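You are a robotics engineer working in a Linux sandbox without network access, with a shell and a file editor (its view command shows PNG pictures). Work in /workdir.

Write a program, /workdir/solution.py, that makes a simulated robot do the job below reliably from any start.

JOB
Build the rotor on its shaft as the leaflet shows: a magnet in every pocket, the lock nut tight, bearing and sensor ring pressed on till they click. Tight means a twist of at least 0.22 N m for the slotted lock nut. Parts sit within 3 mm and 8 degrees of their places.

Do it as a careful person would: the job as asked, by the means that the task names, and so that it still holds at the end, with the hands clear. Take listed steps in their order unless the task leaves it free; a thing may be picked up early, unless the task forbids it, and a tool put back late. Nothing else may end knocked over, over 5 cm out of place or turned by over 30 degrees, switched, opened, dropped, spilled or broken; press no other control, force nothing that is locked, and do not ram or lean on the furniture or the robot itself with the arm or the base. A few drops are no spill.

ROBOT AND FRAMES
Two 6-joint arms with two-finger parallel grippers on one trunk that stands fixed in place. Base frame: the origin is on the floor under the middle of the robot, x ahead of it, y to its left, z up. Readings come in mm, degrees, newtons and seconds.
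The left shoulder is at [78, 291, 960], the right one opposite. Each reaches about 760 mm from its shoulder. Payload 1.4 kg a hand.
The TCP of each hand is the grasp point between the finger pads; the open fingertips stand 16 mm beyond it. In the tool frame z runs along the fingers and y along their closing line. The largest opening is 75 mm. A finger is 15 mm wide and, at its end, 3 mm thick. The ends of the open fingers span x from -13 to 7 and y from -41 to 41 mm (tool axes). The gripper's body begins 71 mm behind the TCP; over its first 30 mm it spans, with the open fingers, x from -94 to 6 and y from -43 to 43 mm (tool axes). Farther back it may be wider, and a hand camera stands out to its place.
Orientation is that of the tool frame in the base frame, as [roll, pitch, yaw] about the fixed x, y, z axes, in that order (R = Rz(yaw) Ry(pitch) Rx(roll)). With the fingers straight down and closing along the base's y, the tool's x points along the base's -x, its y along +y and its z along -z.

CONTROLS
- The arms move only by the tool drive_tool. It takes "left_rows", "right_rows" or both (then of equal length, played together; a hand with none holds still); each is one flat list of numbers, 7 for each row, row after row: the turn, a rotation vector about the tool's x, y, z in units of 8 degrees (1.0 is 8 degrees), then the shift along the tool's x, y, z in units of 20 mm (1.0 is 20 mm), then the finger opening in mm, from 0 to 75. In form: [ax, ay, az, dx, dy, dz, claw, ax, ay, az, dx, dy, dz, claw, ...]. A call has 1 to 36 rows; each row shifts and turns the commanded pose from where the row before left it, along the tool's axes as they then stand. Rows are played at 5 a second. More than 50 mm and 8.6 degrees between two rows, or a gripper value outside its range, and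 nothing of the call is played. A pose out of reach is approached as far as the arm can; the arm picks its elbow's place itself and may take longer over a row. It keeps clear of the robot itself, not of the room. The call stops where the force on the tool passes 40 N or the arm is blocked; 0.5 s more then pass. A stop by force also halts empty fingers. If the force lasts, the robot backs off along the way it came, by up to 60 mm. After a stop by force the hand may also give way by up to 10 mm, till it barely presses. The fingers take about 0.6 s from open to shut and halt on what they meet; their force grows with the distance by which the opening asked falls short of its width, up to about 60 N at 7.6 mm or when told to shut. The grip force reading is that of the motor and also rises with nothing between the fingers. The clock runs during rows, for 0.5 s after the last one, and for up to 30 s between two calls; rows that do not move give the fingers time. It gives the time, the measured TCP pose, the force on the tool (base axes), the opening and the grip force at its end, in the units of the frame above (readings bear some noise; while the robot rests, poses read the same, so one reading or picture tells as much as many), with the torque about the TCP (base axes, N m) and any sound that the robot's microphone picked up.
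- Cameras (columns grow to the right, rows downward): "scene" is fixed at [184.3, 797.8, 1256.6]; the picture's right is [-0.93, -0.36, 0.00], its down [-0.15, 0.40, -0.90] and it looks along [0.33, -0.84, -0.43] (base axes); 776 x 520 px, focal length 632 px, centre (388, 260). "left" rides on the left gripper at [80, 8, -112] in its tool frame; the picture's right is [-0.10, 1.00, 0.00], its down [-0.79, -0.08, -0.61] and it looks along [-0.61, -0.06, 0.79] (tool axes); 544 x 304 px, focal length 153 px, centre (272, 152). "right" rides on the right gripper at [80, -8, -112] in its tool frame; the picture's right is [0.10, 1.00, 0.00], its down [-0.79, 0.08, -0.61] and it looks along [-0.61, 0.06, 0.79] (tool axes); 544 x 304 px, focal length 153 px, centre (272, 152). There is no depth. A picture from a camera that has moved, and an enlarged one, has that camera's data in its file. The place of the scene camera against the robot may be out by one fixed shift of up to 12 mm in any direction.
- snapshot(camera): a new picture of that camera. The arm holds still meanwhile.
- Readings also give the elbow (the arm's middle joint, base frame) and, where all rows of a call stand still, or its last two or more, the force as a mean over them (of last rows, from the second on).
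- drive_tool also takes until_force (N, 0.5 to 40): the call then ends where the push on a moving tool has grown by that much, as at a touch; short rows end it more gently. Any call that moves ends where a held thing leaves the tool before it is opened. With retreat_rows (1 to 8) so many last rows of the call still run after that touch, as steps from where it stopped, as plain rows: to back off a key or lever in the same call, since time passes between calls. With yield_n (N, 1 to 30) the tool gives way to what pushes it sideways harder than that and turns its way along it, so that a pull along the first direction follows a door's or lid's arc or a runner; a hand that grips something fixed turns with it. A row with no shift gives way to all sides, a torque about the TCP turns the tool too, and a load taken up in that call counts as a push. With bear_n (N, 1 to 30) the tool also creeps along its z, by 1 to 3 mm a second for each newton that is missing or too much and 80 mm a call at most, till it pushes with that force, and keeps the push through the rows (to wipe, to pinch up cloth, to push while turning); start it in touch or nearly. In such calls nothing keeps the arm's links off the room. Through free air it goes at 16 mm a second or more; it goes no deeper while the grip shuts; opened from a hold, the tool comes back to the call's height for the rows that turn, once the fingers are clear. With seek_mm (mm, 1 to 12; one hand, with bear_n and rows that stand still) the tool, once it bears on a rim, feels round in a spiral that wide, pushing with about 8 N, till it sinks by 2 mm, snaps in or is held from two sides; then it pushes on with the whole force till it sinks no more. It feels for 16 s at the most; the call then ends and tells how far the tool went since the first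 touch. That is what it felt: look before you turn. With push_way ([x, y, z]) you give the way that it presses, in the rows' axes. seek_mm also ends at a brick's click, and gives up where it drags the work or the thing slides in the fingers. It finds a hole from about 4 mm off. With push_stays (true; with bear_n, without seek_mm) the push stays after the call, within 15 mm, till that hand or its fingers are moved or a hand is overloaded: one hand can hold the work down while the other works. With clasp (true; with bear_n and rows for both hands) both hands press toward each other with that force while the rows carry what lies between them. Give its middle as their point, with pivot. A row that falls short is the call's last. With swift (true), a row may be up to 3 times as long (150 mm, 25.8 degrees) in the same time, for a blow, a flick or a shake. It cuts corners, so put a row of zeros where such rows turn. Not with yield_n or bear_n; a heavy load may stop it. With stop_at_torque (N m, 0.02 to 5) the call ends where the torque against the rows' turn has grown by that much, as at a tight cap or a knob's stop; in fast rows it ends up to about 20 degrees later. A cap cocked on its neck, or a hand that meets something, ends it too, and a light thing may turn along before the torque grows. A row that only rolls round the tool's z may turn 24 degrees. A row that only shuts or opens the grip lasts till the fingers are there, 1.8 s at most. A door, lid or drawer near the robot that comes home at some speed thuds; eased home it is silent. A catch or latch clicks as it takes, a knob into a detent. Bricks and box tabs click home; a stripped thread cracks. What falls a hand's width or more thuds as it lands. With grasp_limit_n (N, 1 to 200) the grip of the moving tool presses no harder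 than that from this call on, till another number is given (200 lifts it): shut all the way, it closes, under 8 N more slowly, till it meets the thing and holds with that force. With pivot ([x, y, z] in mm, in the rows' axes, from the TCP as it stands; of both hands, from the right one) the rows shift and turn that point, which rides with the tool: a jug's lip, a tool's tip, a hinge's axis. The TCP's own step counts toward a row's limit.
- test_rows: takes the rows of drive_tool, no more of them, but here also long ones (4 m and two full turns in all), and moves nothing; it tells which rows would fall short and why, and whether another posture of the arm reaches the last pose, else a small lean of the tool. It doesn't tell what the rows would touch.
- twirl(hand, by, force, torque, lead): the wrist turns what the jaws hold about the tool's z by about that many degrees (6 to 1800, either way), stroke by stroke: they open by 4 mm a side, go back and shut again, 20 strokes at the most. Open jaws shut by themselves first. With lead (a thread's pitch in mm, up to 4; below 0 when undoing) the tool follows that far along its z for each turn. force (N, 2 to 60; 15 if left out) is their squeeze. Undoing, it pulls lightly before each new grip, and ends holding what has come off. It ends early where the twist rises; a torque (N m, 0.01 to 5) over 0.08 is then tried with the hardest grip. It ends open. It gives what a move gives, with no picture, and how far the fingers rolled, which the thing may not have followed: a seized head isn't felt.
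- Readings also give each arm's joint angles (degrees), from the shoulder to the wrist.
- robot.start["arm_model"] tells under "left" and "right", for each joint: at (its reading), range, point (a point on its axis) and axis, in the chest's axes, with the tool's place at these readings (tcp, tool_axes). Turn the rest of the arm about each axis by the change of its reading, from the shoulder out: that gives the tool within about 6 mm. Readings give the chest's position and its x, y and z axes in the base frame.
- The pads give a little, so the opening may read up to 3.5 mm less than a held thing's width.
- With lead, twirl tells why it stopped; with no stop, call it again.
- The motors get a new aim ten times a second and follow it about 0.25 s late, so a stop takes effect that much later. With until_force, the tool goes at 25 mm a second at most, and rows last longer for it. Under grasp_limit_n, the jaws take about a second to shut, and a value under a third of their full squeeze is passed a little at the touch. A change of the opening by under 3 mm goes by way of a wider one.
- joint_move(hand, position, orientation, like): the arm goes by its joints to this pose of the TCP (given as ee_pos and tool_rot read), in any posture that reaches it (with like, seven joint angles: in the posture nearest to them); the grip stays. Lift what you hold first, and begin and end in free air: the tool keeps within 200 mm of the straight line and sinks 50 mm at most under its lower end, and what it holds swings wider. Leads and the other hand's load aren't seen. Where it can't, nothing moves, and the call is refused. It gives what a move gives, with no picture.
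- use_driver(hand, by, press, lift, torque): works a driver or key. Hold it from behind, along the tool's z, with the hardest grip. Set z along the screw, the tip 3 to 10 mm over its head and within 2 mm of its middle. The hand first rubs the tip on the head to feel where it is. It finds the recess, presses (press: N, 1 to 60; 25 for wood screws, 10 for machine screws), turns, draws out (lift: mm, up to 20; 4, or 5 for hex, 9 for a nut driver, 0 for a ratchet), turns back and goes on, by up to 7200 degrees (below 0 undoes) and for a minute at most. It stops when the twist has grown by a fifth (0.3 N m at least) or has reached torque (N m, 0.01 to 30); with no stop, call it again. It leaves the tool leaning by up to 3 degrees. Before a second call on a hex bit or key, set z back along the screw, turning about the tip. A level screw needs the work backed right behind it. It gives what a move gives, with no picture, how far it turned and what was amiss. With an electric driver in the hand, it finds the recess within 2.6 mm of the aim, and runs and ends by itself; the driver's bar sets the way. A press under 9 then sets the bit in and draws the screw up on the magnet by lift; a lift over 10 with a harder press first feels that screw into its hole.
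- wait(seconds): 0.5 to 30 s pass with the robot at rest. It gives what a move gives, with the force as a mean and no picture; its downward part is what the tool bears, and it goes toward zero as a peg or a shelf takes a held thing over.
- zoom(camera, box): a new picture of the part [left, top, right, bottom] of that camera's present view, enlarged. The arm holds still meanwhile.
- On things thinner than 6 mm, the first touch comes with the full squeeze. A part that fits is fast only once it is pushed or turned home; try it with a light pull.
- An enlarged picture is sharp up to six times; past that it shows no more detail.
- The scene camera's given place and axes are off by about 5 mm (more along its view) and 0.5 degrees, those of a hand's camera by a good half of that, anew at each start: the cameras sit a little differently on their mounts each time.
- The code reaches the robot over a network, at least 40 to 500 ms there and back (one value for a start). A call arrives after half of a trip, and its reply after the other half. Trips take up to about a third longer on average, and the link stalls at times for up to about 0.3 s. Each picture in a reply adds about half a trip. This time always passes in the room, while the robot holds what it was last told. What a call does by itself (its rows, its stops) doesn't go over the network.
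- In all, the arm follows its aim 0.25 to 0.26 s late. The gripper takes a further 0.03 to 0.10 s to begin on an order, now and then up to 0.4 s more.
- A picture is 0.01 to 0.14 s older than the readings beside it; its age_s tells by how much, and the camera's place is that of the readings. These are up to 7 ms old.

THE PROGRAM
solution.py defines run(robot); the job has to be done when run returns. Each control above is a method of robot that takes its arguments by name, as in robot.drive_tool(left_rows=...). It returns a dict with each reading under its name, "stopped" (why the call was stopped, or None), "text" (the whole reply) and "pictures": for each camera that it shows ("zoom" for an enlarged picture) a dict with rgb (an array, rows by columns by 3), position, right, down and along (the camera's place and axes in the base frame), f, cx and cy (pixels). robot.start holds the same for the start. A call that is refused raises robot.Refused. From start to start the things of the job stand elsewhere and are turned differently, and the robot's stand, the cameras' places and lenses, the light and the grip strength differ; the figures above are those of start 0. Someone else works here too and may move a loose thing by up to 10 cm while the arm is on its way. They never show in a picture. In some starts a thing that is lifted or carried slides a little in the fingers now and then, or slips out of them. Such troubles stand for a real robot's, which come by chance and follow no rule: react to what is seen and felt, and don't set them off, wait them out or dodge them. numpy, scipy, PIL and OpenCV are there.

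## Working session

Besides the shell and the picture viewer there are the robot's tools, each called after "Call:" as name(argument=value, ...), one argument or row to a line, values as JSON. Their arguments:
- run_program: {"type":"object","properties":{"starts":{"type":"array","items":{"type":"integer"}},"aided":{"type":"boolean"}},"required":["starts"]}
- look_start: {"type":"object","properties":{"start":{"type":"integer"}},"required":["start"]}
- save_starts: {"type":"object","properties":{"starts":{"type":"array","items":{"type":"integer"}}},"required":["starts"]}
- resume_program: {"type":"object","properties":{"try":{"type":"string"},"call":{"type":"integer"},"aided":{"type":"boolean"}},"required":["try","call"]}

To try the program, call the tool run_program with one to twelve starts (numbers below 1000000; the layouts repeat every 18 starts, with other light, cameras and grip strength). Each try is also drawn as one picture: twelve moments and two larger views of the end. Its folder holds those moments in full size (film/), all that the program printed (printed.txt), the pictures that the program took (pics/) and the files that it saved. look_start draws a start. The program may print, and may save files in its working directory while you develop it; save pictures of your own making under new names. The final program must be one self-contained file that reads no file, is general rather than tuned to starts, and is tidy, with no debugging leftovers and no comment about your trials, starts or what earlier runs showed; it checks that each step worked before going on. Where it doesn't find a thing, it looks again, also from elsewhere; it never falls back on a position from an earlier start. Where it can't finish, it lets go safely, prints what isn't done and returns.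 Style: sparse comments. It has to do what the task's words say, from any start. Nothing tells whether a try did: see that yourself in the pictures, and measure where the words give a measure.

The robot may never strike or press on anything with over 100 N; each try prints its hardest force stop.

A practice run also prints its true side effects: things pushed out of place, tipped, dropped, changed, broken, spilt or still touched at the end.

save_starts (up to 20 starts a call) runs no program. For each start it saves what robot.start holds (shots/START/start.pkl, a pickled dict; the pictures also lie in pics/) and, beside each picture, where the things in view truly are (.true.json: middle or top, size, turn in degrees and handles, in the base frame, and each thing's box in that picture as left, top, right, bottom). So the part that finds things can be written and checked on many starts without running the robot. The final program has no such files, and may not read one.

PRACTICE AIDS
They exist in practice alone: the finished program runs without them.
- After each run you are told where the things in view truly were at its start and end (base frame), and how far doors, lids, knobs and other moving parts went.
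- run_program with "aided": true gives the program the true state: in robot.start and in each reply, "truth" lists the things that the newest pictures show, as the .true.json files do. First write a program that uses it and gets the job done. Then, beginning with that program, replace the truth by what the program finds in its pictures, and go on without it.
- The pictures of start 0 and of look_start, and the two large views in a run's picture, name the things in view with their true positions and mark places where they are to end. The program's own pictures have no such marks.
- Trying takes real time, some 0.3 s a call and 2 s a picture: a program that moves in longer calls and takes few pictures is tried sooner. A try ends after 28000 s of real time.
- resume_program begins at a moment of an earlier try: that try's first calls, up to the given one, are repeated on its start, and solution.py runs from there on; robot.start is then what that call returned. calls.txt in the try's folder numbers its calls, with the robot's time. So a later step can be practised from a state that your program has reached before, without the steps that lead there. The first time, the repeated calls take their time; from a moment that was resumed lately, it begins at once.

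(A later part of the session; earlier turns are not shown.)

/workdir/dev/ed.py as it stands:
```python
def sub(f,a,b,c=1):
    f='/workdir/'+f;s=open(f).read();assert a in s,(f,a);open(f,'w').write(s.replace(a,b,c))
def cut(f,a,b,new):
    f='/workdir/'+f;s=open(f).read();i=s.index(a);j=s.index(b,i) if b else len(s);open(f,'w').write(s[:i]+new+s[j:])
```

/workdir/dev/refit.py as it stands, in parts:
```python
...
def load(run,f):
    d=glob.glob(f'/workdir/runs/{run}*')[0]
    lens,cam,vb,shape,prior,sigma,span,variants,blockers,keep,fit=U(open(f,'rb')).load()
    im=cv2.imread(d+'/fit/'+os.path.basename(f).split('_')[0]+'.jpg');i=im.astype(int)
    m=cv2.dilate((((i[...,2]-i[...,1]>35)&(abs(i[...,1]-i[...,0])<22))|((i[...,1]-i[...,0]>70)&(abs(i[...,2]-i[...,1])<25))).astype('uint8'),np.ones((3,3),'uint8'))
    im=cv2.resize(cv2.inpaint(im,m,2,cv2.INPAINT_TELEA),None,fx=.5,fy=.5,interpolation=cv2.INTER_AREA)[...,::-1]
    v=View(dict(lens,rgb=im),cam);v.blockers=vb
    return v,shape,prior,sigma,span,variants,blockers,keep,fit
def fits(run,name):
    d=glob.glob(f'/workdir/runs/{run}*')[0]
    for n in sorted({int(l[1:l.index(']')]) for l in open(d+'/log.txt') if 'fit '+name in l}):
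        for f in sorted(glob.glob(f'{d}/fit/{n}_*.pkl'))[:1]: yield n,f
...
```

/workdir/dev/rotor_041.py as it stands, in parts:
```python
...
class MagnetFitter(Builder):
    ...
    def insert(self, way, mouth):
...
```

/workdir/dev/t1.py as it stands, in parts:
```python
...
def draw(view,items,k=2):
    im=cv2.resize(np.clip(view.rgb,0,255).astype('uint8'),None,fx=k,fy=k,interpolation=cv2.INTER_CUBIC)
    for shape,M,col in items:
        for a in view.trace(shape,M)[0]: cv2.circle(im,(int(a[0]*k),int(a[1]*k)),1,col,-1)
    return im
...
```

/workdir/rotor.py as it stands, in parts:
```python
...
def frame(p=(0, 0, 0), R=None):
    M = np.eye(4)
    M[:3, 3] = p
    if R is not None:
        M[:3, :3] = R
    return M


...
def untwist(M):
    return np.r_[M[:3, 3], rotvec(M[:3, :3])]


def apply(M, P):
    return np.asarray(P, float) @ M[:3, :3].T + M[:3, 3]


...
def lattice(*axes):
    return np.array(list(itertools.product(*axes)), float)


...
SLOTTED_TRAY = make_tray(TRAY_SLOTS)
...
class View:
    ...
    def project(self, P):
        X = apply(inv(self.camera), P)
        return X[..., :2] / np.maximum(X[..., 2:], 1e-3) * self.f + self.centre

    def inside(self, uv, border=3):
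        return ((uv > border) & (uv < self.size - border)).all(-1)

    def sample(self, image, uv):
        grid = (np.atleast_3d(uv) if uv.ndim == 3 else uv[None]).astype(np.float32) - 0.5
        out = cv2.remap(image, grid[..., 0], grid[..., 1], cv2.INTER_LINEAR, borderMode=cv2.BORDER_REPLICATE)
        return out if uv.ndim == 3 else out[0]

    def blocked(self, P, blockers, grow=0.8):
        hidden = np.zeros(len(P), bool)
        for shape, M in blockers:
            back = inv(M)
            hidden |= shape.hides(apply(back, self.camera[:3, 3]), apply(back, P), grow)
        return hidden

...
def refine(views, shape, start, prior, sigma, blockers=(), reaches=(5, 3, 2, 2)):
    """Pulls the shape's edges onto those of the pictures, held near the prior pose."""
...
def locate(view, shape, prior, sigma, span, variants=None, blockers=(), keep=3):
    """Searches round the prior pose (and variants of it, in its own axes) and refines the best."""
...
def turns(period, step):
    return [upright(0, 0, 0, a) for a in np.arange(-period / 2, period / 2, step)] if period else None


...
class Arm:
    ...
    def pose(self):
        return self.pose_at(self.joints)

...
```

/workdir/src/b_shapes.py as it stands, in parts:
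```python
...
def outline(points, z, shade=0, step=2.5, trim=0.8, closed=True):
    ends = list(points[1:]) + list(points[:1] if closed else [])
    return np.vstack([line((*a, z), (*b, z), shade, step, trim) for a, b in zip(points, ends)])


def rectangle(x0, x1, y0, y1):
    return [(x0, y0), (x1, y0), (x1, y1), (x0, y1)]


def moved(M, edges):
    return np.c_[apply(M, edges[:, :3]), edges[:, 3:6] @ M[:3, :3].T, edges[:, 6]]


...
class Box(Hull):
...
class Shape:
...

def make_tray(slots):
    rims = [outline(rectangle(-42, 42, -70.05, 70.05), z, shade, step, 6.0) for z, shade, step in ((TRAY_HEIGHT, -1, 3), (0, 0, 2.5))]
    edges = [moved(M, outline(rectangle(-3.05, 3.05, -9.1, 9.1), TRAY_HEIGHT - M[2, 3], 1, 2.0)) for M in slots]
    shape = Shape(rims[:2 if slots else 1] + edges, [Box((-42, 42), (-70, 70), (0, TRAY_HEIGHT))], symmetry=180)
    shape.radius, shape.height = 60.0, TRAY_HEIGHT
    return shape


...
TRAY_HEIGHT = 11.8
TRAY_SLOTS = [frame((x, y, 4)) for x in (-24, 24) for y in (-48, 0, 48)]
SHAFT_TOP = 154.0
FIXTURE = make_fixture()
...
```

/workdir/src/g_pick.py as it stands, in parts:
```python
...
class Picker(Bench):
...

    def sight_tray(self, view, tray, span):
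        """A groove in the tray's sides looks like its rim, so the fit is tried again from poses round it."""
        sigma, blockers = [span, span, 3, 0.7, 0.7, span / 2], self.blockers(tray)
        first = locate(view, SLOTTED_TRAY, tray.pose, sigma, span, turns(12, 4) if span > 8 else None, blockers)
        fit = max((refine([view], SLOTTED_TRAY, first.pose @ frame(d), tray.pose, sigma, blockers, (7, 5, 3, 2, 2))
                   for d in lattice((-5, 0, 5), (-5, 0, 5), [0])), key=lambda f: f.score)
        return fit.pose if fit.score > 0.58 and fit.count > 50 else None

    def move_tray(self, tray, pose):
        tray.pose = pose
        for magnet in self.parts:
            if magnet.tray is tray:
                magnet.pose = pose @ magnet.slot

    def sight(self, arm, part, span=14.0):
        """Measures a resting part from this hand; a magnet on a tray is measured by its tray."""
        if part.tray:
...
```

```bash
cd /workdir && cat src/k_fallen.py; cat dev/full.py dev/build.sh dev/ev.sh
```

```text
# ---------------------------------------------------------------- things that have fallen or been moved

ATTITUDES = [rot_z(yaw) @ rot_y(pitch) @ rot_x(roll)
             for pitch, step in ((0, 15), (15, 15), (30, 15), (45, 15), (60, 30), (75, 45), (90, 180))
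             for roll in range(0, 180, step) for yaw in range(0, 360 if pitch % 90 else 180, 15)]
TIPS = [twist([0, 0, 0, *rot_z(a)[:2, 0] * tilt, 0]) for tilt in (8, 16, 25, 35) for a in range(0, 360, 30)]
FLIPPED = frame(2 * MAGNET_MIDDLE, rot_x(180))
STANCES = (-41, 56)


def strangeness(view, parts):
    """For each pixel, how unlike the table, a tray or the fixture's base it is."""
    logs = np.log(cv2.GaussianBlur(view.rgb, (0, 0), 1.0) + 8)
    colour = np.dstack([logs.mean(2), logs[..., 0] - logs[..., 1], logs[..., 2] - logs[..., 1]])

    def covered(M, points, grow=0):
        P, mask = apply(M, points), np.zeros(colour.shape[:2], np.uint8)
        if (apply(inv(view.camera), P)[:, 2] > 10).all():
            cv2.fillConvexPoly(mask, cv2.convexHull(view.project(P).clip(-9999, 9999).astype(np.int32)), 1)
        return cv2.dilate(mask, np.ones((2 * grow + 1,) * 2, np.uint8)) > 0

    tops = {"tray": lattice((-40, 40), (-68, 68), [TRAY_HEIGHT]), "fixture": circle(54, 14)[:, :3],
            "stack": circle(28, 26)[:, :3]}
    known, bare, grounds = np.zeros(colour.shape[:2], bool), colour[..., 1] < -0.1, []
    for part in parts:
        whole = np.any([covered(part.pose, solid.points(), 3) for solid in part.shape.solids], 0)
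        if part.kind in tops:
            grounds.append((covered(part.pose, tops[part.kind]), 0.2))
            whole &= ~grounds[-1][0]
        known, bare = known | whole, bare & ~whole
    strange = np.ones(colour.shape[:2], np.float32)
    for mask, leeway in grounds + [(bare, 0.5)]:
        if mask.sum() > 500:
            unlike = norm((colour - np.median(colour[mask], 0)) / [leeway, 0.09, 0.09], axis=2)
            strange = np.where(mask | (leeway > 0.2), np.minimum(strange, (unlike - 0.5) * 1.5), strange)
    return np.where(known, strange.clip(0, 0.3), strange.clip(0, 1)).astype(np.float32)


def strange_places(views, maps, P, blockers):
    """Those of the points round which all the views show something strange."""
    total, count = np.zeros(len(P)), np.zeros(len(P))
    for view, strange in zip(views, maps):
        uv, blur = view.project(P), 4 * view.f / norm(P.mean(0) - view.camera[:3, 3])
        seen = view.inside(uv) & ~view.blocked(P, view.blockers + blockers, 0)
        total += seen * np.log(np.concatenate([view.sample(cv2.GaussianBlur(strange, (0, 0), blur), part)
                                               for part in np.array_split(uv, len(uv) // 30000 + 1)]) + 0.05)
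        count += seen
    score = np.exp(total / np.maximum(count, 1)) * (count >= 2) * (0.7 + 0.1 * count)
    for _ in range(4):
        best = P[score.argmax()]
        if score.max() > 0.45:
            yield P[(norm(P - best, axis=1) < 12) & (score > 0.85 * score.max())].mean(0)
        score[norm(P[:, :2] - best[:2], axis=1) < 16] = 0


def magnet_guesses(views, maps, centre):
    """The poses near this centre whose edges suit all the views best."""
    offsets, tables = lattice(range(-7, 8), range(-7, 8), range(-9, 10)), []
    for view, strange in zip(views, maps):
        uv, k = view.project(centre[None])[0], 1.6 * norm(centre - view.camera[:3, 3]) / view.f
        if view.inside(uv):
            warp = np.c_[k * np.eye(2), 63.5 - k * (uv - 0.5)]
            rgb = cv2.warpAffine(cv2.GaussianBlur(view.rgb, (0, 0), 0.35 / k), warp, (128, 128), borderMode=cv2.BORDER_REPLICATE)
            cx, cy = 64 + k * (view.centre - uv)
            small = View({"rgb": rgb, "f": view.f * k, "cx": cx, "cy": cy}, view.camera)
            edges = np.array(small.responses()) * (0.3 + 0.7 * cv2.dilate(cv2.warpAffine(strange, warp, (128, 128)), None))
            windows = np.lib.stride_tricks.sliding_window_view(np.pad(edges, ((0, 0), (24, 24), (24, 24))), (49, 49), (1, 2))
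            tables.append((small, windows, (small.project(centre + offsets) - 40).round().astype(int).clip(0, 48)))
    guesses = []
    for R in ATTITUDES:
        M, total = frame(centre, R) @ frame(-MAGNET_MIDDLE), np.zeros(len(offsets))
        for small, windows, shifts in tables:
            uv, n, _, _ = small.trace(SHAPES["magnet"], M)
            bins = np.round(np.arctan2(n[::2, 1], n[::2, 0]) * 8 / math.pi).astype(int) % 8
            total += windows[bins, uv[::2, 1].astype(int), uv[::2, 0].astype(int)].mean(0)[shifts[:, 1], shifts[:, 0]]
        guesses.append((total.max(), frame(offsets[total.argmax()]) @ M))
    return [M for _, M in sorted(guesses, key=lambda g: -g[0])[:25]]


def agreement(views, shape, M, sigma, blockers, least=0):
    """Fits a pose to all the views; gives how well each of them, taken alone, bears it out, and the pose."""
    M = refine(views, shape, M, M, sigma, blockers, (7, 5, 3, 3)).pose
    fits = [refine([view], shape, M, M, [0.7, 0.7, 0.7, 1, 1, 1], blockers, (3, 2, 2)) for view in views]
    return sum(f.score * f.count for f in fits) / max(least, 1, sum(f.count for f in fits)), M


def stance_of(grip):
    """The lean at which the hand would hold the part upright."""
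    return math.degrees(math.atan2(-grip[0, 2], -grip[2, 2]))


class Tidier(Finisher):

    def views_of(self, arm, spot, radius):
        """Pictures of a spot from up to three sides, made to agree about a tray that lies there."""
        cloud, views, out = self.obstacles(), [], bearing_from(arm.side, spot)
        floor = min(self.floor(spot), TABLE + self.top())
        trays = [t for t in self.all("tray") if not t.lost and norm(t.spot - spot) < 110]
        stations = sorted(itertools.product(range(30, 220, 15), (5, 20, 35), (95, 140, 185)), key=lambda s: s[0] + 3 * s[1] + s[2])
        for turn in (-50, 0, 50):
            for back, lean, height in stations:
                M = frame([*spot, floor + height] - rot_z(out + turn)[:, 0] * back, leaning(out + turn, lean))
                if margin(arm.solve(M)) > 3 and self.clearance(M, 75, cloud) > 14:
                    self.travel(arm, arm.solve(M), 75)
                    views.append(self.look(arm.side, padded(np.array([[*spot, TABLE + 10], [*spot, floor + 15]]), radius)))
                    break
        for view, tray in itertools.product(views, trays[:1]):
            seen = self.sight_tray(view, tray, 12)
            if seen is not None and view is views[0]:
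                self.move_tray(tray, seen)
            elif seen is not None:
                view.camera = tray.pose @ inv(seen) @ view.camera
        return views

    def find_magnet(self, magnet, views, spot):
        near = [p for p in self.standing() if norm(p.spot - spot) < 190]
        blockers, maps = [(p.shape, p.pose) for p in near], [strangeness(view, near) for view in views]
        body = (magnet.shape.cloud() - MAGNET_MIDDLE) * [0.6, 0.85, 0.85] + MAGNET_MIDDLE

        def rated(M, sigma, bonus=0.0):
            score, M = agreement(views, magnet.shape, M, sigma, blockers, 200)
            P, strange = apply(M, body), [0.0]
            for view, image in zip(views, maps):
                uv = view.project(P)
                strange += list(view.sample(image, uv)[view.inside(uv) & ~view.blocked(P, view.blockers + blockers, 0)])
            return score * np.mean(strange) + bonus, M

        def rested(M):
            k = np.argmax(abs(M[2, :3]))
            middle, R = apply(M, MAGNET_MIDDLE), rot(np.degrees(np.cross(M[:3, k], UP * np.sign(M[2, k])))) @ M[:3, :3]
            return frame([*middle[:2], self.floor(middle[:2]) + MAGNET_SIZE[k] / 2], R) @ frame(-MAGNET_MIDDLE)

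        slots = [tray.pose @ slot for tray in near if tray.kind == "tray" for slot in TRAY_SLOTS]
        slots = [M for M in slots if all(norm(p.spot - M[:2, 3]) > 5 for p in near if p.kind == "magnet")]
        options = [(rated(M, [0.6, 0.6, 0.5, 3, 4, 2], 0.1)[0], M) for M in slots]
        top = int(self.top()) if norm(spot - self.fixture.spot) < 80 else 12
        grid = lattice(range(-60, 61, 3), range(-60, 61, 3), [*range(2, 33, 3), *range(top - 1, top + 16, 3)]) + [*spot, TABLE]
        for centre in strange_places(views, maps, grid, blockers):
            if any(score > 0.65 for score, _ in options):
                break
            loose = [rated(M, [3, 3, 3, 10, 10, 10]) for M in magnet_guesses(views, maps, centre)]
            lying = [rested(M) for _, M in sorted(loose, key=lambda o: -o[0])[:8]]
            options += [o for o in loose if apply(o[1], body)[:, 2].min() > TABLE - 2.5]
            options += [rated(M, spread(M, 3, 0.7, 0.3, 10), 0.08) for M in lying]
        score, M = max(options, key=lambda o: o[0], default=(0, None))
        note("FOUND", score, None if M is None else (apply(M, MAGNET_MIDDLE), M[2, :3]))
        if score < 0.53:
            return False
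        magnet.pose = M if M[2, 2] >= 0 else M @ FLIPPED
        for tray in self.all("tray"):
            if (abs(apply(inv(tray.pose), magnet.middle)[:2]) < [52, 80]).all():
                magnet.tray, magnet.slot = tray, inv(tray.pose) @ magnet.pose
        return True

    def find_round(self, part, views, spot):
        shape, blockers = part.shape, self.blockers()
        starts = [(upright(*spot, z), 45) for z in {TABLE, min(self.floor(spot), TABLE + 26)}]
        if norm(spot - self.fixture.spot) < 45:
            heights = np.arange(self.top(), SHAFT_TOP + 2, 5)
            starts += [(self.fixture.pose @ frame(UP * z), 4) for z in heights]
        fits = [locate(view, shape, M, [span, span, 3, 1, 1, 8], span, turns(shape.symmetry, 8), blockers, 5)
                for view in views[::2] for M, span in starts]
        whole = 0.5 * len(shape.fixed)
        options = [agreement(views, shape, f.pose, [5, 5, 4, 1, 1, 4], blockers, whole) for f in fits]
        score, M = max(options, key=lambda o: o[0])
        for view in views:
            tipped = locate(view, shape, M, [6, 6, 6, 6, 6, 8], 12, TIPS, blockers, 6)
            options.append(agreement(views, shape, tipped.pose, [5, 5, 5, 5, 5, 5], blockers, whole))
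        if max(s for s, _ in options) > score + 0.08:
            score, M = max(options, key=lambda o: o[0])
        note("FOUND", part.kind, score, M[:3, 3], tilt_of(M))
        if score < LEAST_SCORE.get(part.kind, 0.62) - 0.07:
            return False
        part.pose = M if tilt_of(M) > 5 else levelled(M, M[2, 3])
        at = inv(self.fixture.pose) @ M
        if part.kind in GRIP_ANGLES and norm(at[:2, 3]) < 5 and at[2, 3] < self.top() + 1.5 and abs(yaw_of(at)) < 8:
            part.pose, part.built = self.fixture.pose @ frame(UP * self.top()), True
        return True

    def leads(self, part):
        """Spots at which to look for a lost part, the likeliest first."""
        yield part.spot
        for k, camera in enumerate(self.viewpoints()):
            if k == 0:
                for arm in self.arms.values():
                    self.park(arm)
            yield from [Part(part.kind, M).spot for M in self.search(camera, part.kind, self.look(camera))]
            if k == 2:
                places = [apply(t.pose, [0, y, 0])[:2] for t in self.all("tray") for y in (-35, 35)]
                places += [self.fixture.spot + rot_z(a)[:2, 0] * 45 for a in range(0, 360, 90)]
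                yield from sorted(places, key=lambda p: norm(p - part.spot))

    def find_tray(self, tray):
        magnets = [m for m in self.parts if m.tray is tray]
        self.parts = [p for p in self.parts if p not in magnets]
        try:
            pose = next((M for camera in self.viewpoints() for M in self.search(camera, "tray", self.look(camera))), None)
        finally:
            self.parts += magnets
        if pose is not None:
            turn = wrap(yaw_of(pose) - yaw_of(tray.pose), 180)
            self.move_tray(tray, upright(*pose[:2, 3], TABLE, yaw_of(tray.pose) + turn))
        return pose is not None

    def find(self, part):
        if part.kind == "tray":
            return self.find_tray(part)
        if part.kind == "magnet" and norm(part.spot - self.fixture.spot) < 45 and self.all("stack", True):
            stack, arm = self.top_stack(), min(self.arms.values(), key=self.parked)
            for k in stack.empty:
                if self.filled(arm, stack, k):
                    self.note_filled(part, stack, k)
                    return True
        for spot in self.leads(part):
            arms = sorted(self.arms.values(), key=lambda arm: norm(spot - SHOULDER[arm.side][:2]))
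            for arm in arms[:2 if norm(spot - self.fixture.spot) < 40 else 1]:
                views = self.views_of(arm, spot, 55 if part.kind == "magnet" else 45 + part.shape.radius)
                if views and (self.find_magnet if part.kind == "magnet" else self.find_round)(part, views, spot):
                    return True
        return False

    def holds(self, part, pose, cloud, standing_only=False):
        """Ways to take a part in any attitude with a level closing line, each with the part's pose foot first."""
        shape, usual = part.shape, GRIPS[part.kind]
        middle, lowest = apply(pose, UP * shape.height / 2), apply(pose, shape.cloud())[:, 2].min()
        if part.kind == "magnet":
            axes = [(pose[:3, k], MAGNET_SIZE[k]) for k in range(3) if abs(pose[2, k]) < 0.6]
        else:
            axes = [(np.cross(UP, pose[:3, 2]), usual.width)]
        for (axis, width), sign, lean in itertools.product(axes, (1, -1), range(10, 51, 5)):
            heading = math.degrees(math.atan2(-sign * axis[0], sign * axis[1]))
            R = leaning(heading, lean)
            M = pose @ FLIPPED if part.kind == "magnet" and pose[:3, 2] @ R[:, 2] > 0 else pose
            stands = abs(M[:3, 2] @ axis) < 0.5 and STANCES[0] < stance_of(R.T @ M[:3, :3]) < STANCES[1]
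            if standing_only and not stands:
                continue
            corner = apply(M, UP * (usual.height + 3)) if stands else middle
            x, y, z = (np.r_[corner[:2], max(corner[2] - 3, lowest - 0.3)] - M[:3, 3]) @ rot_z(heading)
            grip = usual._replace(width=width, opening=min(75, width + 12), height=z, setback=-x, aside=y)
            for arm in self.arms.values():
                way = Way(0, arm, lean, grip, heading)
                cost = self.strain(arm, hand_at(M, way), heading, HOVER)
                if cost < math.inf:
                    cost += self.crowding(raised(hand_at(M, way), 1.5), grip.opening, cloud, -0.5)
                    yield way._replace(cost=cost + 20 * (not stands) + 40 * axis[2] ** 2 + repeats(way, part.tried)), M

    def put_aside(self, arm):
        """Stands the held part on a clear spot; a magnet that is held badly for that is laid where it can be taken better."""
        part, cloud, base = arm.held, self.obstacles(), None
        if part.kind == "magnet" and (abs(arm.grip[1, 2]) > 0.5 or not STANCES[0] - 4 < stance_of(arm.grip) < STANCES[1] + 4):
            bases = [inv(frame(UP * height / 2) @ turn @ lying @ frame(-MAGNET_MIDDLE))
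                     for lying, height in zip(LYING, MAGNET_SIZE) for turn in (np.eye(4), frame(R=rot_x(180)))]
            base = min(bases, key=lambda b: abs(stance_of(arm.grip @ b) - 15) + 200 * abs((arm.grip @ b)[1, 2]))
        options = []
        for spot, heading in itertools.product(self.free_spots(part), range(0, 360, 15)):
            place = upright(*spot, TABLE, heading)
            M = place @ inv(headed(arm.grip if base is None else arm.grip @ base))
            cost = self.strain(arm, M, heading, 35)
            if cost < math.inf:
                cost += self.crowding(raised(M, 3), arm.width + 14, cloud, 0)
                if base is not None:
                    cost += min((way.cost for way, _ in self.holds(part, M @ arm.grip, cloud, True)), default=50)
            options.append((cost, place))
        cost, place = min(options, key=lambda o: o[0])
        note("ASIDE", cost, untwist(place), base is not None, stance_of(arm.grip))
        if cost == math.inf:
            raise Trouble(f"there is no room to put a {part.kind} down")
        self.set_down(arm, place, base)

    def set_right(self, part):
        way, pose = min(self.holds(part, part.pose, self.obstacles(part)), key=lambda o: o[0].cost, default=(None, None))
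        if way is None or way.cost == math.inf:
            raise Trouble(f"a {part.kind} has fallen where no hand can take it")
        note("HOLD", way.cost, way.arm.side, way[2:])
        part.pose = pose
        if part.tray:
            part.slot = inv(part.tray.pose) @ pose
        if self.approach(part, way):
            self.grab(part, way)
            self.put_aside(way.arm)

    def clear_early(self):
        """Moves parts away that could hardly be taken once the rotor stands on the shaft."""
        rotor = apply(self.fixture.pose, Cylinder(29, COLLAR, THREAD_START).points())
        for part in self.parts:
            if part.kind in GRIPS and not (part.built or part.tray) and norm(part.spot - self.fixture.spot) < 200:
                later = self.ways(part.kind, part.pose, np.vstack([self.obstacles(part), rotor]))
                now = min(self.ways_out(part).values(), key=lambda way: way.cost, default=None)
                if now and min((way.cost for way in later.values()), default=math.inf) > now.cost + 5:
                    note("EARLY", part.kind)
                    way = self.approach(part, now)
                    if way:
                        self.grab(part, way)
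                        self.put_aside(way.arm)

    def free_hands(self):
        for arm in self.arms.values():
            if not self.parked(arm):
                if not arm.held:
                    arm.send([arm.rest()] * 3, [min(75.0, max(arm.width + 14, 27))] * 3)
                arm.rise(self.headroom((arm.pose @ arm.grip if arm.held else arm.pose)[:3, 3]))
            if arm.held:
                self.put_aside(arm)

    def tidy(self):
        """After a trouble: frees the hands, finds what is lost, and sets right what has fallen over."""
        self.free_hands()
        for part in list(self.parts):
            if part.lost and not self.find(part):
                raise Trouble(f"a {part.kind} was not found again")
            part.lost = False
        for part in self.parts * 4:
            if part.askew and not part.built and part.kind != "tray":
                self.set_right(part)


import sys;sys.path.insert(0,'/workdir/dev')
from wrap import *
from rotor import *
import rotor as R,random
LIMIT=4500;P_LIFT=0.0;P_CARRY=0.0;KINDS=None
class Enough(Exception): pass
def inject():
    rnd=random.Random(int(abs(S.robot.start['left_ee_pos'][1])*10))
    def drop(arm):
        log('INJECT',arm.held.kind,(arm.pose@arm.grip)[:3,3])
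        arm.robot.drive_tool(**{arm.side+'_rows':[0,0,0,0,0,0,min(75,arm.width+5)]*2})
        arm.send([arm.aim]*5)
    rise=Arm.rise;route=Bench.follow_route
    def on(arm): return arm.held and (KINDS is None or arm.held.kind in KINDS) and not getattr(S,'tidying',0)
    def r2(arm,by):
        rise(arm,by)
        if on(arm) and rnd.random()<P_LIFT: drop(arm)
    def f2(b,arm,goal,opening=None):
        if on(arm) and rnd.random()<P_CARRY:
            t=rnd.uniform(.2,1);q=arm.joints*(1-t)+goal*t
            while arm.pose_at(q)[2,3]<915 and t<.99 and norm(arm.pose_at(q)[:2,3]-b.fixture.spot)<150: q[1]-=1
            route(b,arm,q);drop(arm)
        route(b,arm,goal,opening)
    tidy=Tidier.tidy
    def t2(b):
        S.tidying=1
        try: tidy(b)
        finally: S.tidying=0
    if not hasattr(Arm,'injected'): Arm.rise=r2;Bench.follow_route=f2;Tidier.tidy=t2;Arm.injected=1
def body(robot):
    job=Job(robot);S.bench=job
    if P_LIFT+P_CARRY: inject()
    def nt(*a):
        if a[0] in('STEP','TROUBLE'):
            log(*a,'| real %.0f sim %.0f'%(time.time()-S.t0,max([c[3].get('time_s',-1) for c in S.calls[-9:]])))
            checkpoint(job)
            if a[0]=='TROUBLE': S.troubles.append(f'{S.n}:{a[1]}')
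            if time.time()-S.t0>LIMIT: raise Enough()
        else: log(*a)
    R.note=nt;S.troubles=[]
    try:
        job.survey();job.build()
    except (Trouble,robot.Refused) as t: print('Stopped:',t);log('STOPPED',t)
    except Enough: print('time');R.note=log
    job.withdraw()
    print([n for n,_ in job.steps_left()][:2],len(S.troubles),'troubles')
def run(robot): main(robot,body)
cat /workdir/src/*.py > /workdir/rotor.py
grep -E "STEP|TROUBLE|INJECT|FOUND|HOLD|ASIDE|EARLY|HEARD|TEXT|REFUSED|STOPPED|Error|width" /workdir/runs/$1/log.txt | sed -E 's/(\.[0-9]{2})[0-9]+/\1/g; s/np.float64//g; s/Grip//; s/array//g; s/ +/ /g; s/sim [0-9]+//' | cut -c1-${2:-130}
```

```bash
cd /workdir && cat dev/t20.py dev/refit.py dev/wrap.py; ls runs | tail -5; ls runs/044* | head -20
```

```text
from refit import *
for run in('044_start41','044_start44','044_start48','044_start38'):
  o=[]
  for n,f in list(fits(run,'SLOTTED'))[:7 if '41' in run else 18]:
    v,shape,prior,sigma,span,variants,blockers,keep,old=load(run,f)
    first=locate(v,SLOTTED_TRAY,prior,sigma,span,variants,blockers)
    R=sorted((refine([v],SLOTTED_TRAY,first.pose@frame(d),prior,sigma,blockers,(7,5,3,2,2)) for d in lattice((-5,0,5),(-5,0,5),[0])),key=lambda f:-f.score)
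    other=[r.score for r in R if norm((r.pose-R[0].pose)[:3,3])>2]+[0]
    o.append('%d:%.2f>%.2f/%.2f(%.1f)'%(n,old.score,R[0].score,other[0],norm((R[0].pose-old.pose)[:3,3])))
  print(' '.join(o))
from wrap import *
from rotor import *
def load(run,f):
    d=glob.glob(f'/workdir/runs/{run}*')[0]
    lens,cam,vb,shape,prior,sigma,span,variants,blockers,keep,fit=U(open(f,'rb')).load()
    im=cv2.imread(d+'/fit/'+os.path.basename(f).split('_')[0]+'.jpg');i=im.astype(int)
    m=cv2.dilate((((i[...,2]-i[...,1]>35)&(abs(i[...,1]-i[...,0])<22))|((i[...,1]-i[...,0]>70)&(abs(i[...,2]-i[...,1])<25))).astype('uint8'),np.ones((3,3),'uint8'))
    im=cv2.resize(cv2.inpaint(im,m,2,cv2.INPAINT_TELEA),None,fx=.5,fy=.5,interpolation=cv2.INTER_AREA)[...,::-1]
    v=View(dict(lens,rgb=im),cam);v.blockers=vb
    return v,shape,prior,sigma,span,variants,blockers,keep,fit
def fits(run,name):
    d=glob.glob(f'/workdir/runs/{run}*')[0]
    for n in sorted({int(l[1:l.index(']')]) for l in open(d+'/log.txt') if 'fit '+name in l}):
        for f in sorted(glob.glob(f'{d}/fit/{n}_*.pkl'))[:1]: yield n,f
if __name__=='__main__':
  for run in sys.argv[1:]:
    for n,f in list(fits(run,'SLOTTED'))[:14]:
        v,shape,prior,sigma,span,variants,blockers,keep,old=load(run,f);t=time.time()
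        shifts=[frame(d) for d in np.vstack([np.eye(3),-np.eye(3)])*min(span/2,4)]
        fit=locate(v,SLOTTED_TRAY,prior,sigma,span,turns(12,3)+shifts,blockers,6)
        print(run[-2:],n,'%.2f %.2f'%(old.score,fit.score),untwist(inv(old.pose)@fit.pose).round(1),'z %.1f tilt %.1f'%(fit.pose[2,3]-TABLE,tilt_of(fit.pose)),'%.1fs'%(time.time()-t))
"""dev harness: logs calls, draws fits, keeps checkpoints"""
import sys,os,time,pickle,json,traceback,io,glob
sys.path.insert(0,'/workdir');sys.path.insert(0,'/workdir/dev')
import numpy as np,cv2
import rotor
np.set_printoptions(precision=2,suppress=True,linewidth=220)
class S: n=0;log=None;calls=[];t0=0;bench=None;robot=None;truth=None;k=0;trail=[]
def log(*a):
    print(f'[{S.n}]',*a,file=S.log,flush=True)
class Proxy:
    def __init__(s,r): s._r=r;s.start=r.start;s.Refused=r.Refused
    def __getattr__(s,name):
        if name.startswith('_'): raise AttributeError(name)
        f=getattr(s._r,name)
        def call(**k):
            t=time.time();S.n+=1
            try:r=f(**k)
            except Exception as e: log('REFUSED',name,e);raise
            e={a:b for a,b in r.items() if a!='pictures'}
            if r.get('pictures'): e['pictures']={c:{a:b for a,b in p.items() if a!='rgb'} for c,p in r['pictures'].items()}
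            if r.get('truth'): S.truth=r['truth']
            S.calls.append((S.n,name,k,e,time.time()-t))
            if r.get('heard'): log('HEARD',r['heard'])
            if r.get('stopped') or 'reach' in r.get('text','') or 'ound' in r.get('text',''): log('TEXT',name,r.get('stopped'),'|',' / '.join(l for l in r['text'].split('\n') if not l.startswith(('left_','right_','chest','time_s')))[:400])
            return r
        return call
class P(pickle.Pickler):
    def persistent_id(s,o):
        if isinstance(o,Proxy):return 'robot'
        if isinstance(o,rotor.Shape) and name_of(o)!='Shape': return name_of(o)
class U(pickle.Unpickler):
    def persistent_load(s,i): return S.robot if i=='robot' else rotor.FIXTURE if i=='fixture' else rotor.SHAPES[i] if i in rotor.SHAPES else getattr(rotor,i)
def checkpoint(b,tag=''):
    os.makedirs('ck',exist_ok=True);P(open(f'ck/{S.n}.pkl','wb')).dump(b);log('CHECKPOINT',tag,'real %.0f'%(time.time()-S.t0))
def restore(run,n):
    S.n=n;b=U(open(glob.glob(f'/workdir/runs/{run}*/ck/{n}.pkl')[0],'rb')).load()
    l,r=b.arms['left'],b.arms['right'];l.other,r.other=r,l
    for a in (l,r): a.__dict__.setdefault('clicked',False)
    for p in b.parts: p.__dict__.setdefault('lost',False);p.__dict__.setdefault('tried',[])
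    b.__class__=rotor.Job
    return b
def draw(view,items,k=2):
    im=cv2.resize(np.clip(view.rgb,0,255).astype('uint8'),None,fx=k,fy=k,interpolation=cv2.INTER_CUBIC)
    for shape,M,bl,col in items:
        for a in view.trace(shape,M,bl)[0]: cv2.circle(im,(int(a[0]*k),int(a[1]*k)),1,col,-1)
    return im
def name_of(shape): return 'fixture' if shape is rotor.FIXTURE else ([k for k,v in rotor.SHAPES.items() if v is shape]+[k for k,v in vars(rotor).items() if v is shape]+[type(shape).__name__])[0]
def hook():
    loc=rotor.locate
    def locate(view,shape,prior,sigma,span,variants=None,blockers=(),keep=3):
        f=loc(view,shape,prior,sigma,span,variants,blockers,keep)
        log('  fit',name_of(shape),'%.2f'%f.score,f.count,rotor.untwist(np.linalg.inv(prior)@f.pose))
        view.__dict__.setdefault('drawn',{})[name_of(shape),tuple((f.pose[:3,3]/15).round())]=(shape,f.pose,blockers,(255,0,0) if f.score>.5 else (255,255,0))
        os.makedirs('fit',exist_ok=True);cv2.imwrite(f'fit/{view.__dict__.setdefault("num",S.n)}.jpg',draw(view,view.drawn.values())[...,::-1],[1,85])
        S.k+=1;P(open(f'fit/{view.num}_{S.k}.pkl','wb')).dump((dict(f=view.f,cx=view.centre[0],cy=view.centre[1]),view.camera,view.blockers,shape,prior,sigma,span,variants,blockers,keep,f))
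        return f
    rotor.locate=locate;rotor.note=log
    fol=rotor.Arm.follow
    def follow(s,path,*a,**k):
        q0=s.joints;r=fol(s,path,*a,**k);g=np.atleast_2d(path)[-1]
        S.trail.append((s.side,s.q.copy(),s.aim-s.q+s.sag(s.q),s.way.copy(),s.joints-q0,s.weight,k.get('learn',True)));log('  mv',s.side[0],'dq',(g-q0).round(1),'err',s.joints-g,'mm',s.pose[:3,3]-s.pose_at(g)[:3,3]);return r
    rotor.Arm.follow=follow
def main(robot,body):
    S.log=open('log.txt','w');S.t0=time.time();S.robot=Proxy(robot);S.n=0;S.calls=[]
    if not getattr(rotor,'hooked',0): hook();rotor.hooked=1
    try: body(S.robot)
    except Exception: t=traceback.format_exc();log(t);print(t[-150:])
    pickle.dump(S.trail,open('trail.pkl','wb'));S.trail=[];pickle.dump(S.calls,open('calls.pkl','wb'));print('calls',S.n,'real %.0f'%(time.time()-S.t0),'in calls %.0f'%sum(c[4] for c in S.calls))
043_start23
044_start38
044_start41
044_start44
044_start48
runs/044_start38:
calls.pkl
calls.txt
ck
film.png
fit
log.txt
printed.txt
solution.py
trail.pkl

runs/044_start41:
calls.pkl
calls.txt
ck
film.png
fit
log.txt
printed.txt
solution.py
```

```bash
cd /workdir && cat dev/lay.py dev/f1.py dev/ed.py; df -h /workdir | tail -1; du -sh runs
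```

```text
import sys;sys.path.insert(0,'/workdir');sys.path.insert(0,'/workdir/dev')
import json,glob,pickle,numpy as np
from rotor import *
L0=pickle.load(open('/workdir/dev/lay0.pkl','rb'))
def things(s):
    T={}
    for f in glob.glob(f'/workdir/shots/{s}/pics/*.true.json'):
        for t in json.load(open(f))['things']: T[t['name'],tuple(t['centre'])]=t
    return list(T.values())
if __name__=='__main__':
  for s in range(18):
    T=things(s);o=[]
    for t in T:
        if 'magnet' not in t['name']: o.append('%s(%d,%d,%d)'%(t['name'].split()[-1][:5],*t['centre'][:2],t['yaw']))
    f=L0[s].get('fixture');print(s,sum('magnet' in t['name'] for t in T),'F',f and f[0][1][:2,3].round(),' '.join(sorted(o)),'|',' '.join('%s(%d,%d)'%(k[:2],*max(L0[s][k],key=lambda x:x[0])[1][:2,3]) for k in('nut','bearing','ring') if k in L0[s]))
class FakeRobot:
    def __init__(s): s.start=pickle.load(open('/workdir/shots/0/start.pkl','rb'))
def bench(s,turn=0,cls=None):
    b=(cls or MagnetFitter)(FakeRobot());T=things(s);f=L0[s].get('fixture')
    F=levelled(f[0][1]) if f else upright(480,-110,740,20)
    b.fixture=Part('fixture',F@upright(0,0,0,turn));b.parts=[b.fixture];b.leaflet=L0[s]['leaflet']
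    for t in T:
        k=t['name'].split()[-1];k={'blank':'magnet'}.get(k,k)
        if k in('disc','stack','magnet'): b.parts.append(Part(k,upright(*t['centre'][:2],744 if k=='magnet' else 740,t['yaw'])))
    for sc,M in L0[s].get('tray',[]):
        if sc>.8:b.parts.append(Part('tray',levelled(M)))
    for k in('nut','bearing','ring'):
        if k in L0[s]:
            p=Part(k,levelled(max(L0[s][k],key=lambda x:x[0])[1]))
            if all(norm(p.spot-o.spot)>35 for o in b.parts): b.parts.append(p)
    return b
from lay import *
import time
def say(p): return '--' if p is None else '%s%d%s%s:%.0f'%(p.pick.arm.side[0],p.pick.lean,'B' if p.pick.grip is FACE_GRIP else '','*' if p.stage is not None else '',p.cost)
def pl(b,p,w):
    try: return say(b.plan(p,w))
    except Trouble: return '--'
for s in map(int,sys.argv[2:]):
    b=bench(s,int(sys.argv[1]));t0=time.time();o=[]
    for kind in('disc','stack','stack','disc'):
        w=b.ways_onto_shaft(kind);P={p:paired(b.ways_out(p),w) for p in b.all(kind)};p=min(P,key=lambda p:P[p].cost if P[p] else 1e9)
        o.append(kind[0].upper()+pl(b,p,w));p.pose=b.fixture.pose@frame((0,0,b.top()));p.built=True
        while p.empty and b.all('magnet'):
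            m,k,w=b.next_magnet(p,p.empty);o.append(pl(b,m,w));b.parts.remove(m);p.empty.remove(k)
    print(s,' '.join(o),'%.0fs'%(time.time()-t0),flush=True)
def sub(f,a,b,c=1):
    f='/workdir/'+f;s=open(f).read();assert a in s,(f,a);open(f,'w').write(s.replace(a,b,c))
def cut(f,a,b,new):
    f='/workdir/'+f;s=open(f).read();i=s.index(a);j=s.index(b,i) if b else len(s);open(f,'w').write(s[:i]+new+s[j:])
/dev/vda        252G  5.0G   77G   7% /
3.1G	runs
```

```bash
cd /workdir && python3 - <<'E'
import sys;sys.path.insert(0,'dev')
from ed import *
cut('src/b_shapes.py','def make_tray(slots):','    shape.radius, shape.height = 60.0','''def make_tray(slots):
    rim = outline(rectangle(-42, 42, -70.05, 70.05), TRAY_HEIGHT, -1, 2.5, 6.0)
    edges = [moved(M, outline(rectangle(-3.05, 3.05, -9.1, 9.1), TRAY_HEIGHT - M[2, 3], 1, 2.0)) for M in slots]
    shape = Shape([rim] + edges, [Box((-42, 42), (-70, 70), (0, TRAY_HEIGHT))], symmetry=180)
''')
E
grep -n -A8 "def make_tray" dev/rotor_041.py; sh dev/build.sh; cd dev && time python3 t20.py
```

```text
313:def make_tray(slots):
314-    rim = outline(rectangle(-42, 42, -70.05, 70.05), TRAY_HEIGHT, -1, 3.0, 6.0)
315-    edges = [moved(M, outline(rectangle(-3.05, 3.05, -9.1, 9.1), TRAY_HEIGHT - M[2, 3], 1, 2.0)) for M in slots]
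316-    shape = Shape([rim] + edges, [Box((-42, 42), (-70, 70), (0, TRAY_HEIGHT))], symmetry=180)
317-    shape.radius, shape.height = 60.0, TRAY_HEIGHT
318-    return shape
319-
320-
321-def make_fixture():
151:0.73>0.85/0.83(5.3) 251:0.91>0.91/0.67(0.0) 281:0.68>0.81/0.79(5.2) 335:0.90>0.91/0.63(0.1) 360:0.92>0.93/0.50(0.0) 394:0.86>0.91/0.37(0.1) 417:0.91>0.91/0.50(0.1)
131:0.96>0.95/0.50(0.0) 135:0.93>0.94/0.42(0.0) 165:0.96>0.95/0.54(0.0) 170:0.94>0.95/0.68(0.0) 190:0.89>0.92/0.47(0.0) 213:0.91>0.92/0.00(0.1) 240:0.91>0.94/0.66(0.0) 244:0.86>0.88/0.62(0.0) 269:0.91>0.93/0.40(0.1) 325:0.87>0.90/0.63(0.0) 330:0.79>0.82/0.58(0.1) 347:0.92>0.92/0.57(0.0) 352:0.85>0.88/0.18(0.2) 369:0.93>0.95/0.66(0.0) 374:0.90>0.92/0.69(0.0) 401:0.91>0.96/0.00(0.1) 409:0.91>0.95/0.63(0.0) 429:0.89>0.94/0.65(0.1)
141:0.95>0.95/0.42(0.1) 160:0.93>0.93/0.56(0.0) 165:0.81>0.87/0.61(0.1) 192:0.94>0.94/0.43(0.0) 214:0.91>0.91/0.00(0.2) 235:0.94>0.95/0.44(0.0) 242:0.93>0.93/0.36(0.0) 269:0.95>0.96/0.00(0.3) 291:0.91>0.93/0.43(0.0) 418:0.94>0.95/0.74(0.0) 423:0.90>0.92/0.77(0.0) 440:0.95>0.95/0.77(0.1) 445:0.92>0.94/0.69(0.0) 461:0.96>0.96/0.00(0.1) 465:0.95>0.95/0.00(0.0) 481:0.91>0.93/0.57(0.0) 486:0.84>0.87/0.63(0.0) 503:0.93>0.95/0.57(0.0)
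135:0.94>0.96/0.45(0.1) 143:0.90>0.90/0.41(0.1) 163:0.92>0.93/0.56(0.0) 167:0.90>0.91/0.52(0.0) 198:0.93>0.95/0.43(0.1) 220:0.94>0.96/0.48(0.0) 243:0.87>0.85/0.00(0.5) 267:0.98>0.96/0.00(0.5) 316:0.94>0.95/0.56(0.1) 321:0.91>0.91/0.76(0.1) 343:0.92>0.93/0.00(0.1) 348:0.86>0.88/0.60(0.0) 367:0.96>0.96/0.78(0.1) 375:0.90>0.91/0.70(0.0) 391:0.95>0.95/0.45(0.1) 398:0.92>0.95/0.43(0.0) 423:0.96>0.96/0.45(0.0) 429:0.93>0.94/0.37(0.0)
real	0m31.945s
user	0m31.702s
sys	0m0.191s
```

```bash
cd /workdir/dev && cat > t21.py <<'E'
from refit import *
ims=[]
for n,f in fits('044_start41','SLOTTED'):
    if n not in(151,281): continue
    v,shape,prior,sigma,span,variants,blockers,keep,old=load('044_start41',f)
    first=locate(v,SLOTTED_TRAY,prior,sigma,span,variants,blockers)
    R=sorted((refine([v],SLOTTED_TRAY,first.pose@frame(d),prior,sigma,blockers,(7,5,3,2,2)) for d in lattice((-5,0,5),(-5,0,5),[0])),key=lambda f:-f.score)
    o=[r for r in R if norm((r.pose-R[0].pose)[:3,3])>2][0]
    print(n,R[0].score,R[0].count,untwist(inv(prior)@R[0].pose),o.score,o.count,untwist(inv(prior)@o.pose))
    ims.append(draw(v,[(SLOTTED_TRAY,R[0].pose,blockers,(255,0,0)),(SLOTTED_TRAY,o.pose,blockers,(0,0,255))]))
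cv2.imwrite('../v/a.png',np.vstack(ims)[...,::-1])
E
python3 t21.py
```

```text
151 0.851701994588559 203 [ 0.35  5.8   4.6   0.17  0.68 -0.74] 0.8307741804896046 202 [ 0.27  0.48  5.17  1.47  0.97 -0.51]
281 0.8091464249405106 250 [ 1.54  5.96 -1.15 -1.38 -0.26  0.54] 0.7893634451759001 249 [ 1.72  0.7  -0.36 -0.11 -0.83  0.24]
```

View /workdir/v/a.png

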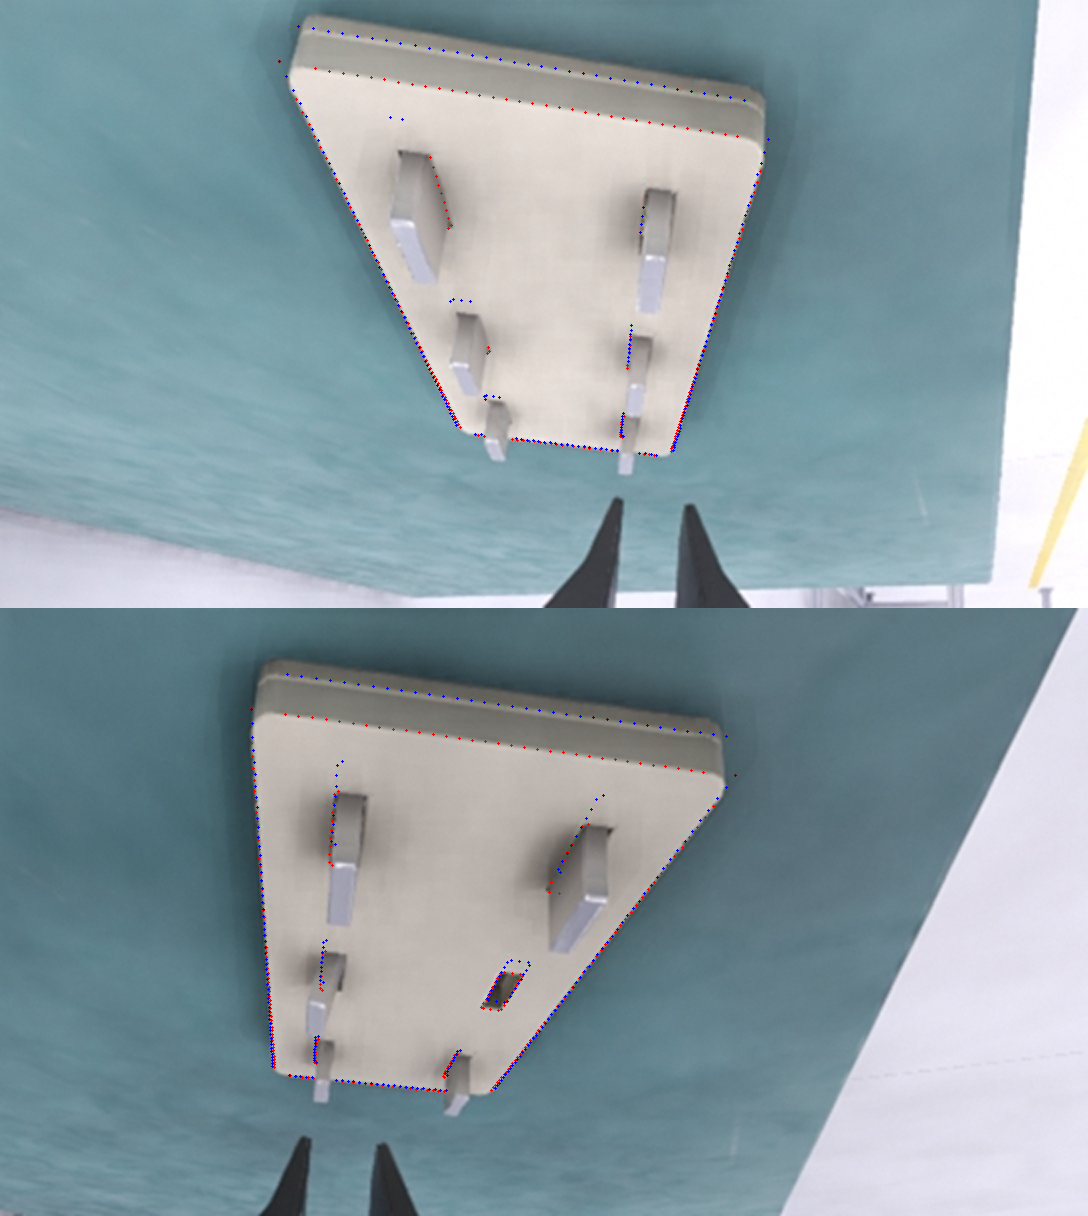

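```bash
cd /workdir && python3 - <<'E'
import sys;sys.path.insert(0,'dev')
from ed import *
cut('src/g_pick.py','    def sight_tray(','    def move_tray','''    def sight_tray(self, view, tray, span):
        """A groove in the tray's sides looks like its rim; inside the true rim the top is evenly light."""
        sigma, blockers = [span, span, 3, 0.7, 0.7, span / 2], self.blockers(tray)

        def merit(fit):
            P = apply(fit.pose, TRAY_BORDER)
            uv = view.project(P)
            light = view.sample(view.rgb, uv).mean(1)[view.inside(uv) & ~view.blocked(P, view.blockers + blockers)]
            return fit.score + (np.mean(light > 0.88 * np.median(light)) if len(light) else 0)

        first = locate(view, SLOTTED_TRAY, tray.pose, sigma, span, turns(12, 4) if span > 8 else None, blockers)
        fit = max((refine([view], SLOTTED_TRAY, first.pose @ frame(d), tray.pose, sigma, blockers, (7, 5, 3, 2, 2))
                   for d in lattice((-5, 0, 5), (-5, 0, 5), [0])), key=merit)
        return fit.pose if fit.score > 0.65 and fit.count > 50 else None

''')
sub('src/b_shapes.py','SHAFT_TOP = 154.0','TRAY_BORDER = outline(rectangle(-39.5, 39.5, -67.5, 67.5), TRAY_HEIGHT, trim=4)[:, :3]\nSHAFT_TOP = 154.0')
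E
sh dev/build.sh; cd dev && cat > t20.py <<'E'
from refit import *
for run in('044_start41','044_start44','044_start48','044_start38'):
  o=[]
  for n,f in list(fits(run,'SLOTTED'))[:7 if '41' in run else 14]:
    view,shape,prior,sigma,span,variants,blockers,keep,old=load(run,f);v=view
    def merit(fit):
            P = apply(fit.pose, TRAY_BORDER)
            uv = view.project(P)
            light = view.sample(view.rgb, uv).mean(1)[view.inside(uv) & ~view.blocked(P, view.blockers + blockers)]
            return fit.score + (np.mean(light > 0.88 * np.median(light)) if len(light) else 0)
    first=locate(v,SLOTTED_TRAY,prior,sigma,span,variants,blockers)
    R=sorted((refine([v],SLOTTED_TRAY,first.pose@frame(d),prior,sigma,blockers,(7,5,3,2,2)) for d in lattice((-5,0,5),(-5,0,5),[0])),key=lambda f:-merit(f))
    other=[merit(r) for r in R if norm((r.pose-R[0].pose)[:3,3])>2]+[0]
    o.append('%d:%.2f/%.2f(%.1f)'%(n,merit(R[0]),other[0],norm((R[0].pose-old.pose)[:3,3])))
  print(' '.join(o))
E
python3 t20.py
```

```text
151:1.85/1.63(5.3) 251:1.91/1.65(0.0) 281:1.81/1.57(5.2) 335:1.89/1.62(0.1) 360:1.87/1.44(0.0) 394:1.90/1.23(0.1) 417:1.91/1.48(0.1)
131:1.95/1.38(0.0) 135:1.92/1.37(0.0) 165:1.95/1.41(0.0) 170:1.93/1.68(0.0) 190:1.92/1.11(0.0) 213:1.92/0.00(0.1) 240:1.94/1.66(0.0) 244:1.88/1.57(0.0) 269:1.89/1.29(0.1) 325:1.90/1.42(0.0) 330:1.80/1.30(0.1) 347:1.92/1.38(0.0) 352:1.67/1.08(0.2) 369:1.95/1.66(0.0)
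141:1.93/1.26(0.1) 160:1.93/1.39(0.0) 165:1.72/1.28(0.1) 192:1.93/1.36(0.0) 214:1.91/0.00(0.2) 235:1.95/1.44(0.0) 242:1.91/1.11(0.0) 269:1.96/0.00(0.3) 291:1.92/1.03(0.0) 418:1.94/1.73(0.0) 423:1.72/1.56(0.0) 440:1.95/1.58(0.1) 445:1.94/1.48(0.0) 461:1.96/0.00(0.1)
135:1.95/1.36(0.1) 143:1.89/1.33(0.1) 163:1.91/1.47(0.0) 167:1.91/1.29(0.0) 198:1.94/1.33(0.1) 220:1.96/1.15(0.0) 243:1.82/0.00(0.5) 267:1.96/0.00(0.5) 316:1.95/1.37(0.1) 321:1.72/1.59(0.1) 343:1.93/0.00(0.1) 348:1.88/1.45(0.0) 367:1.96/1.67(0.1) 375:1.79/1.49(0.0)
```

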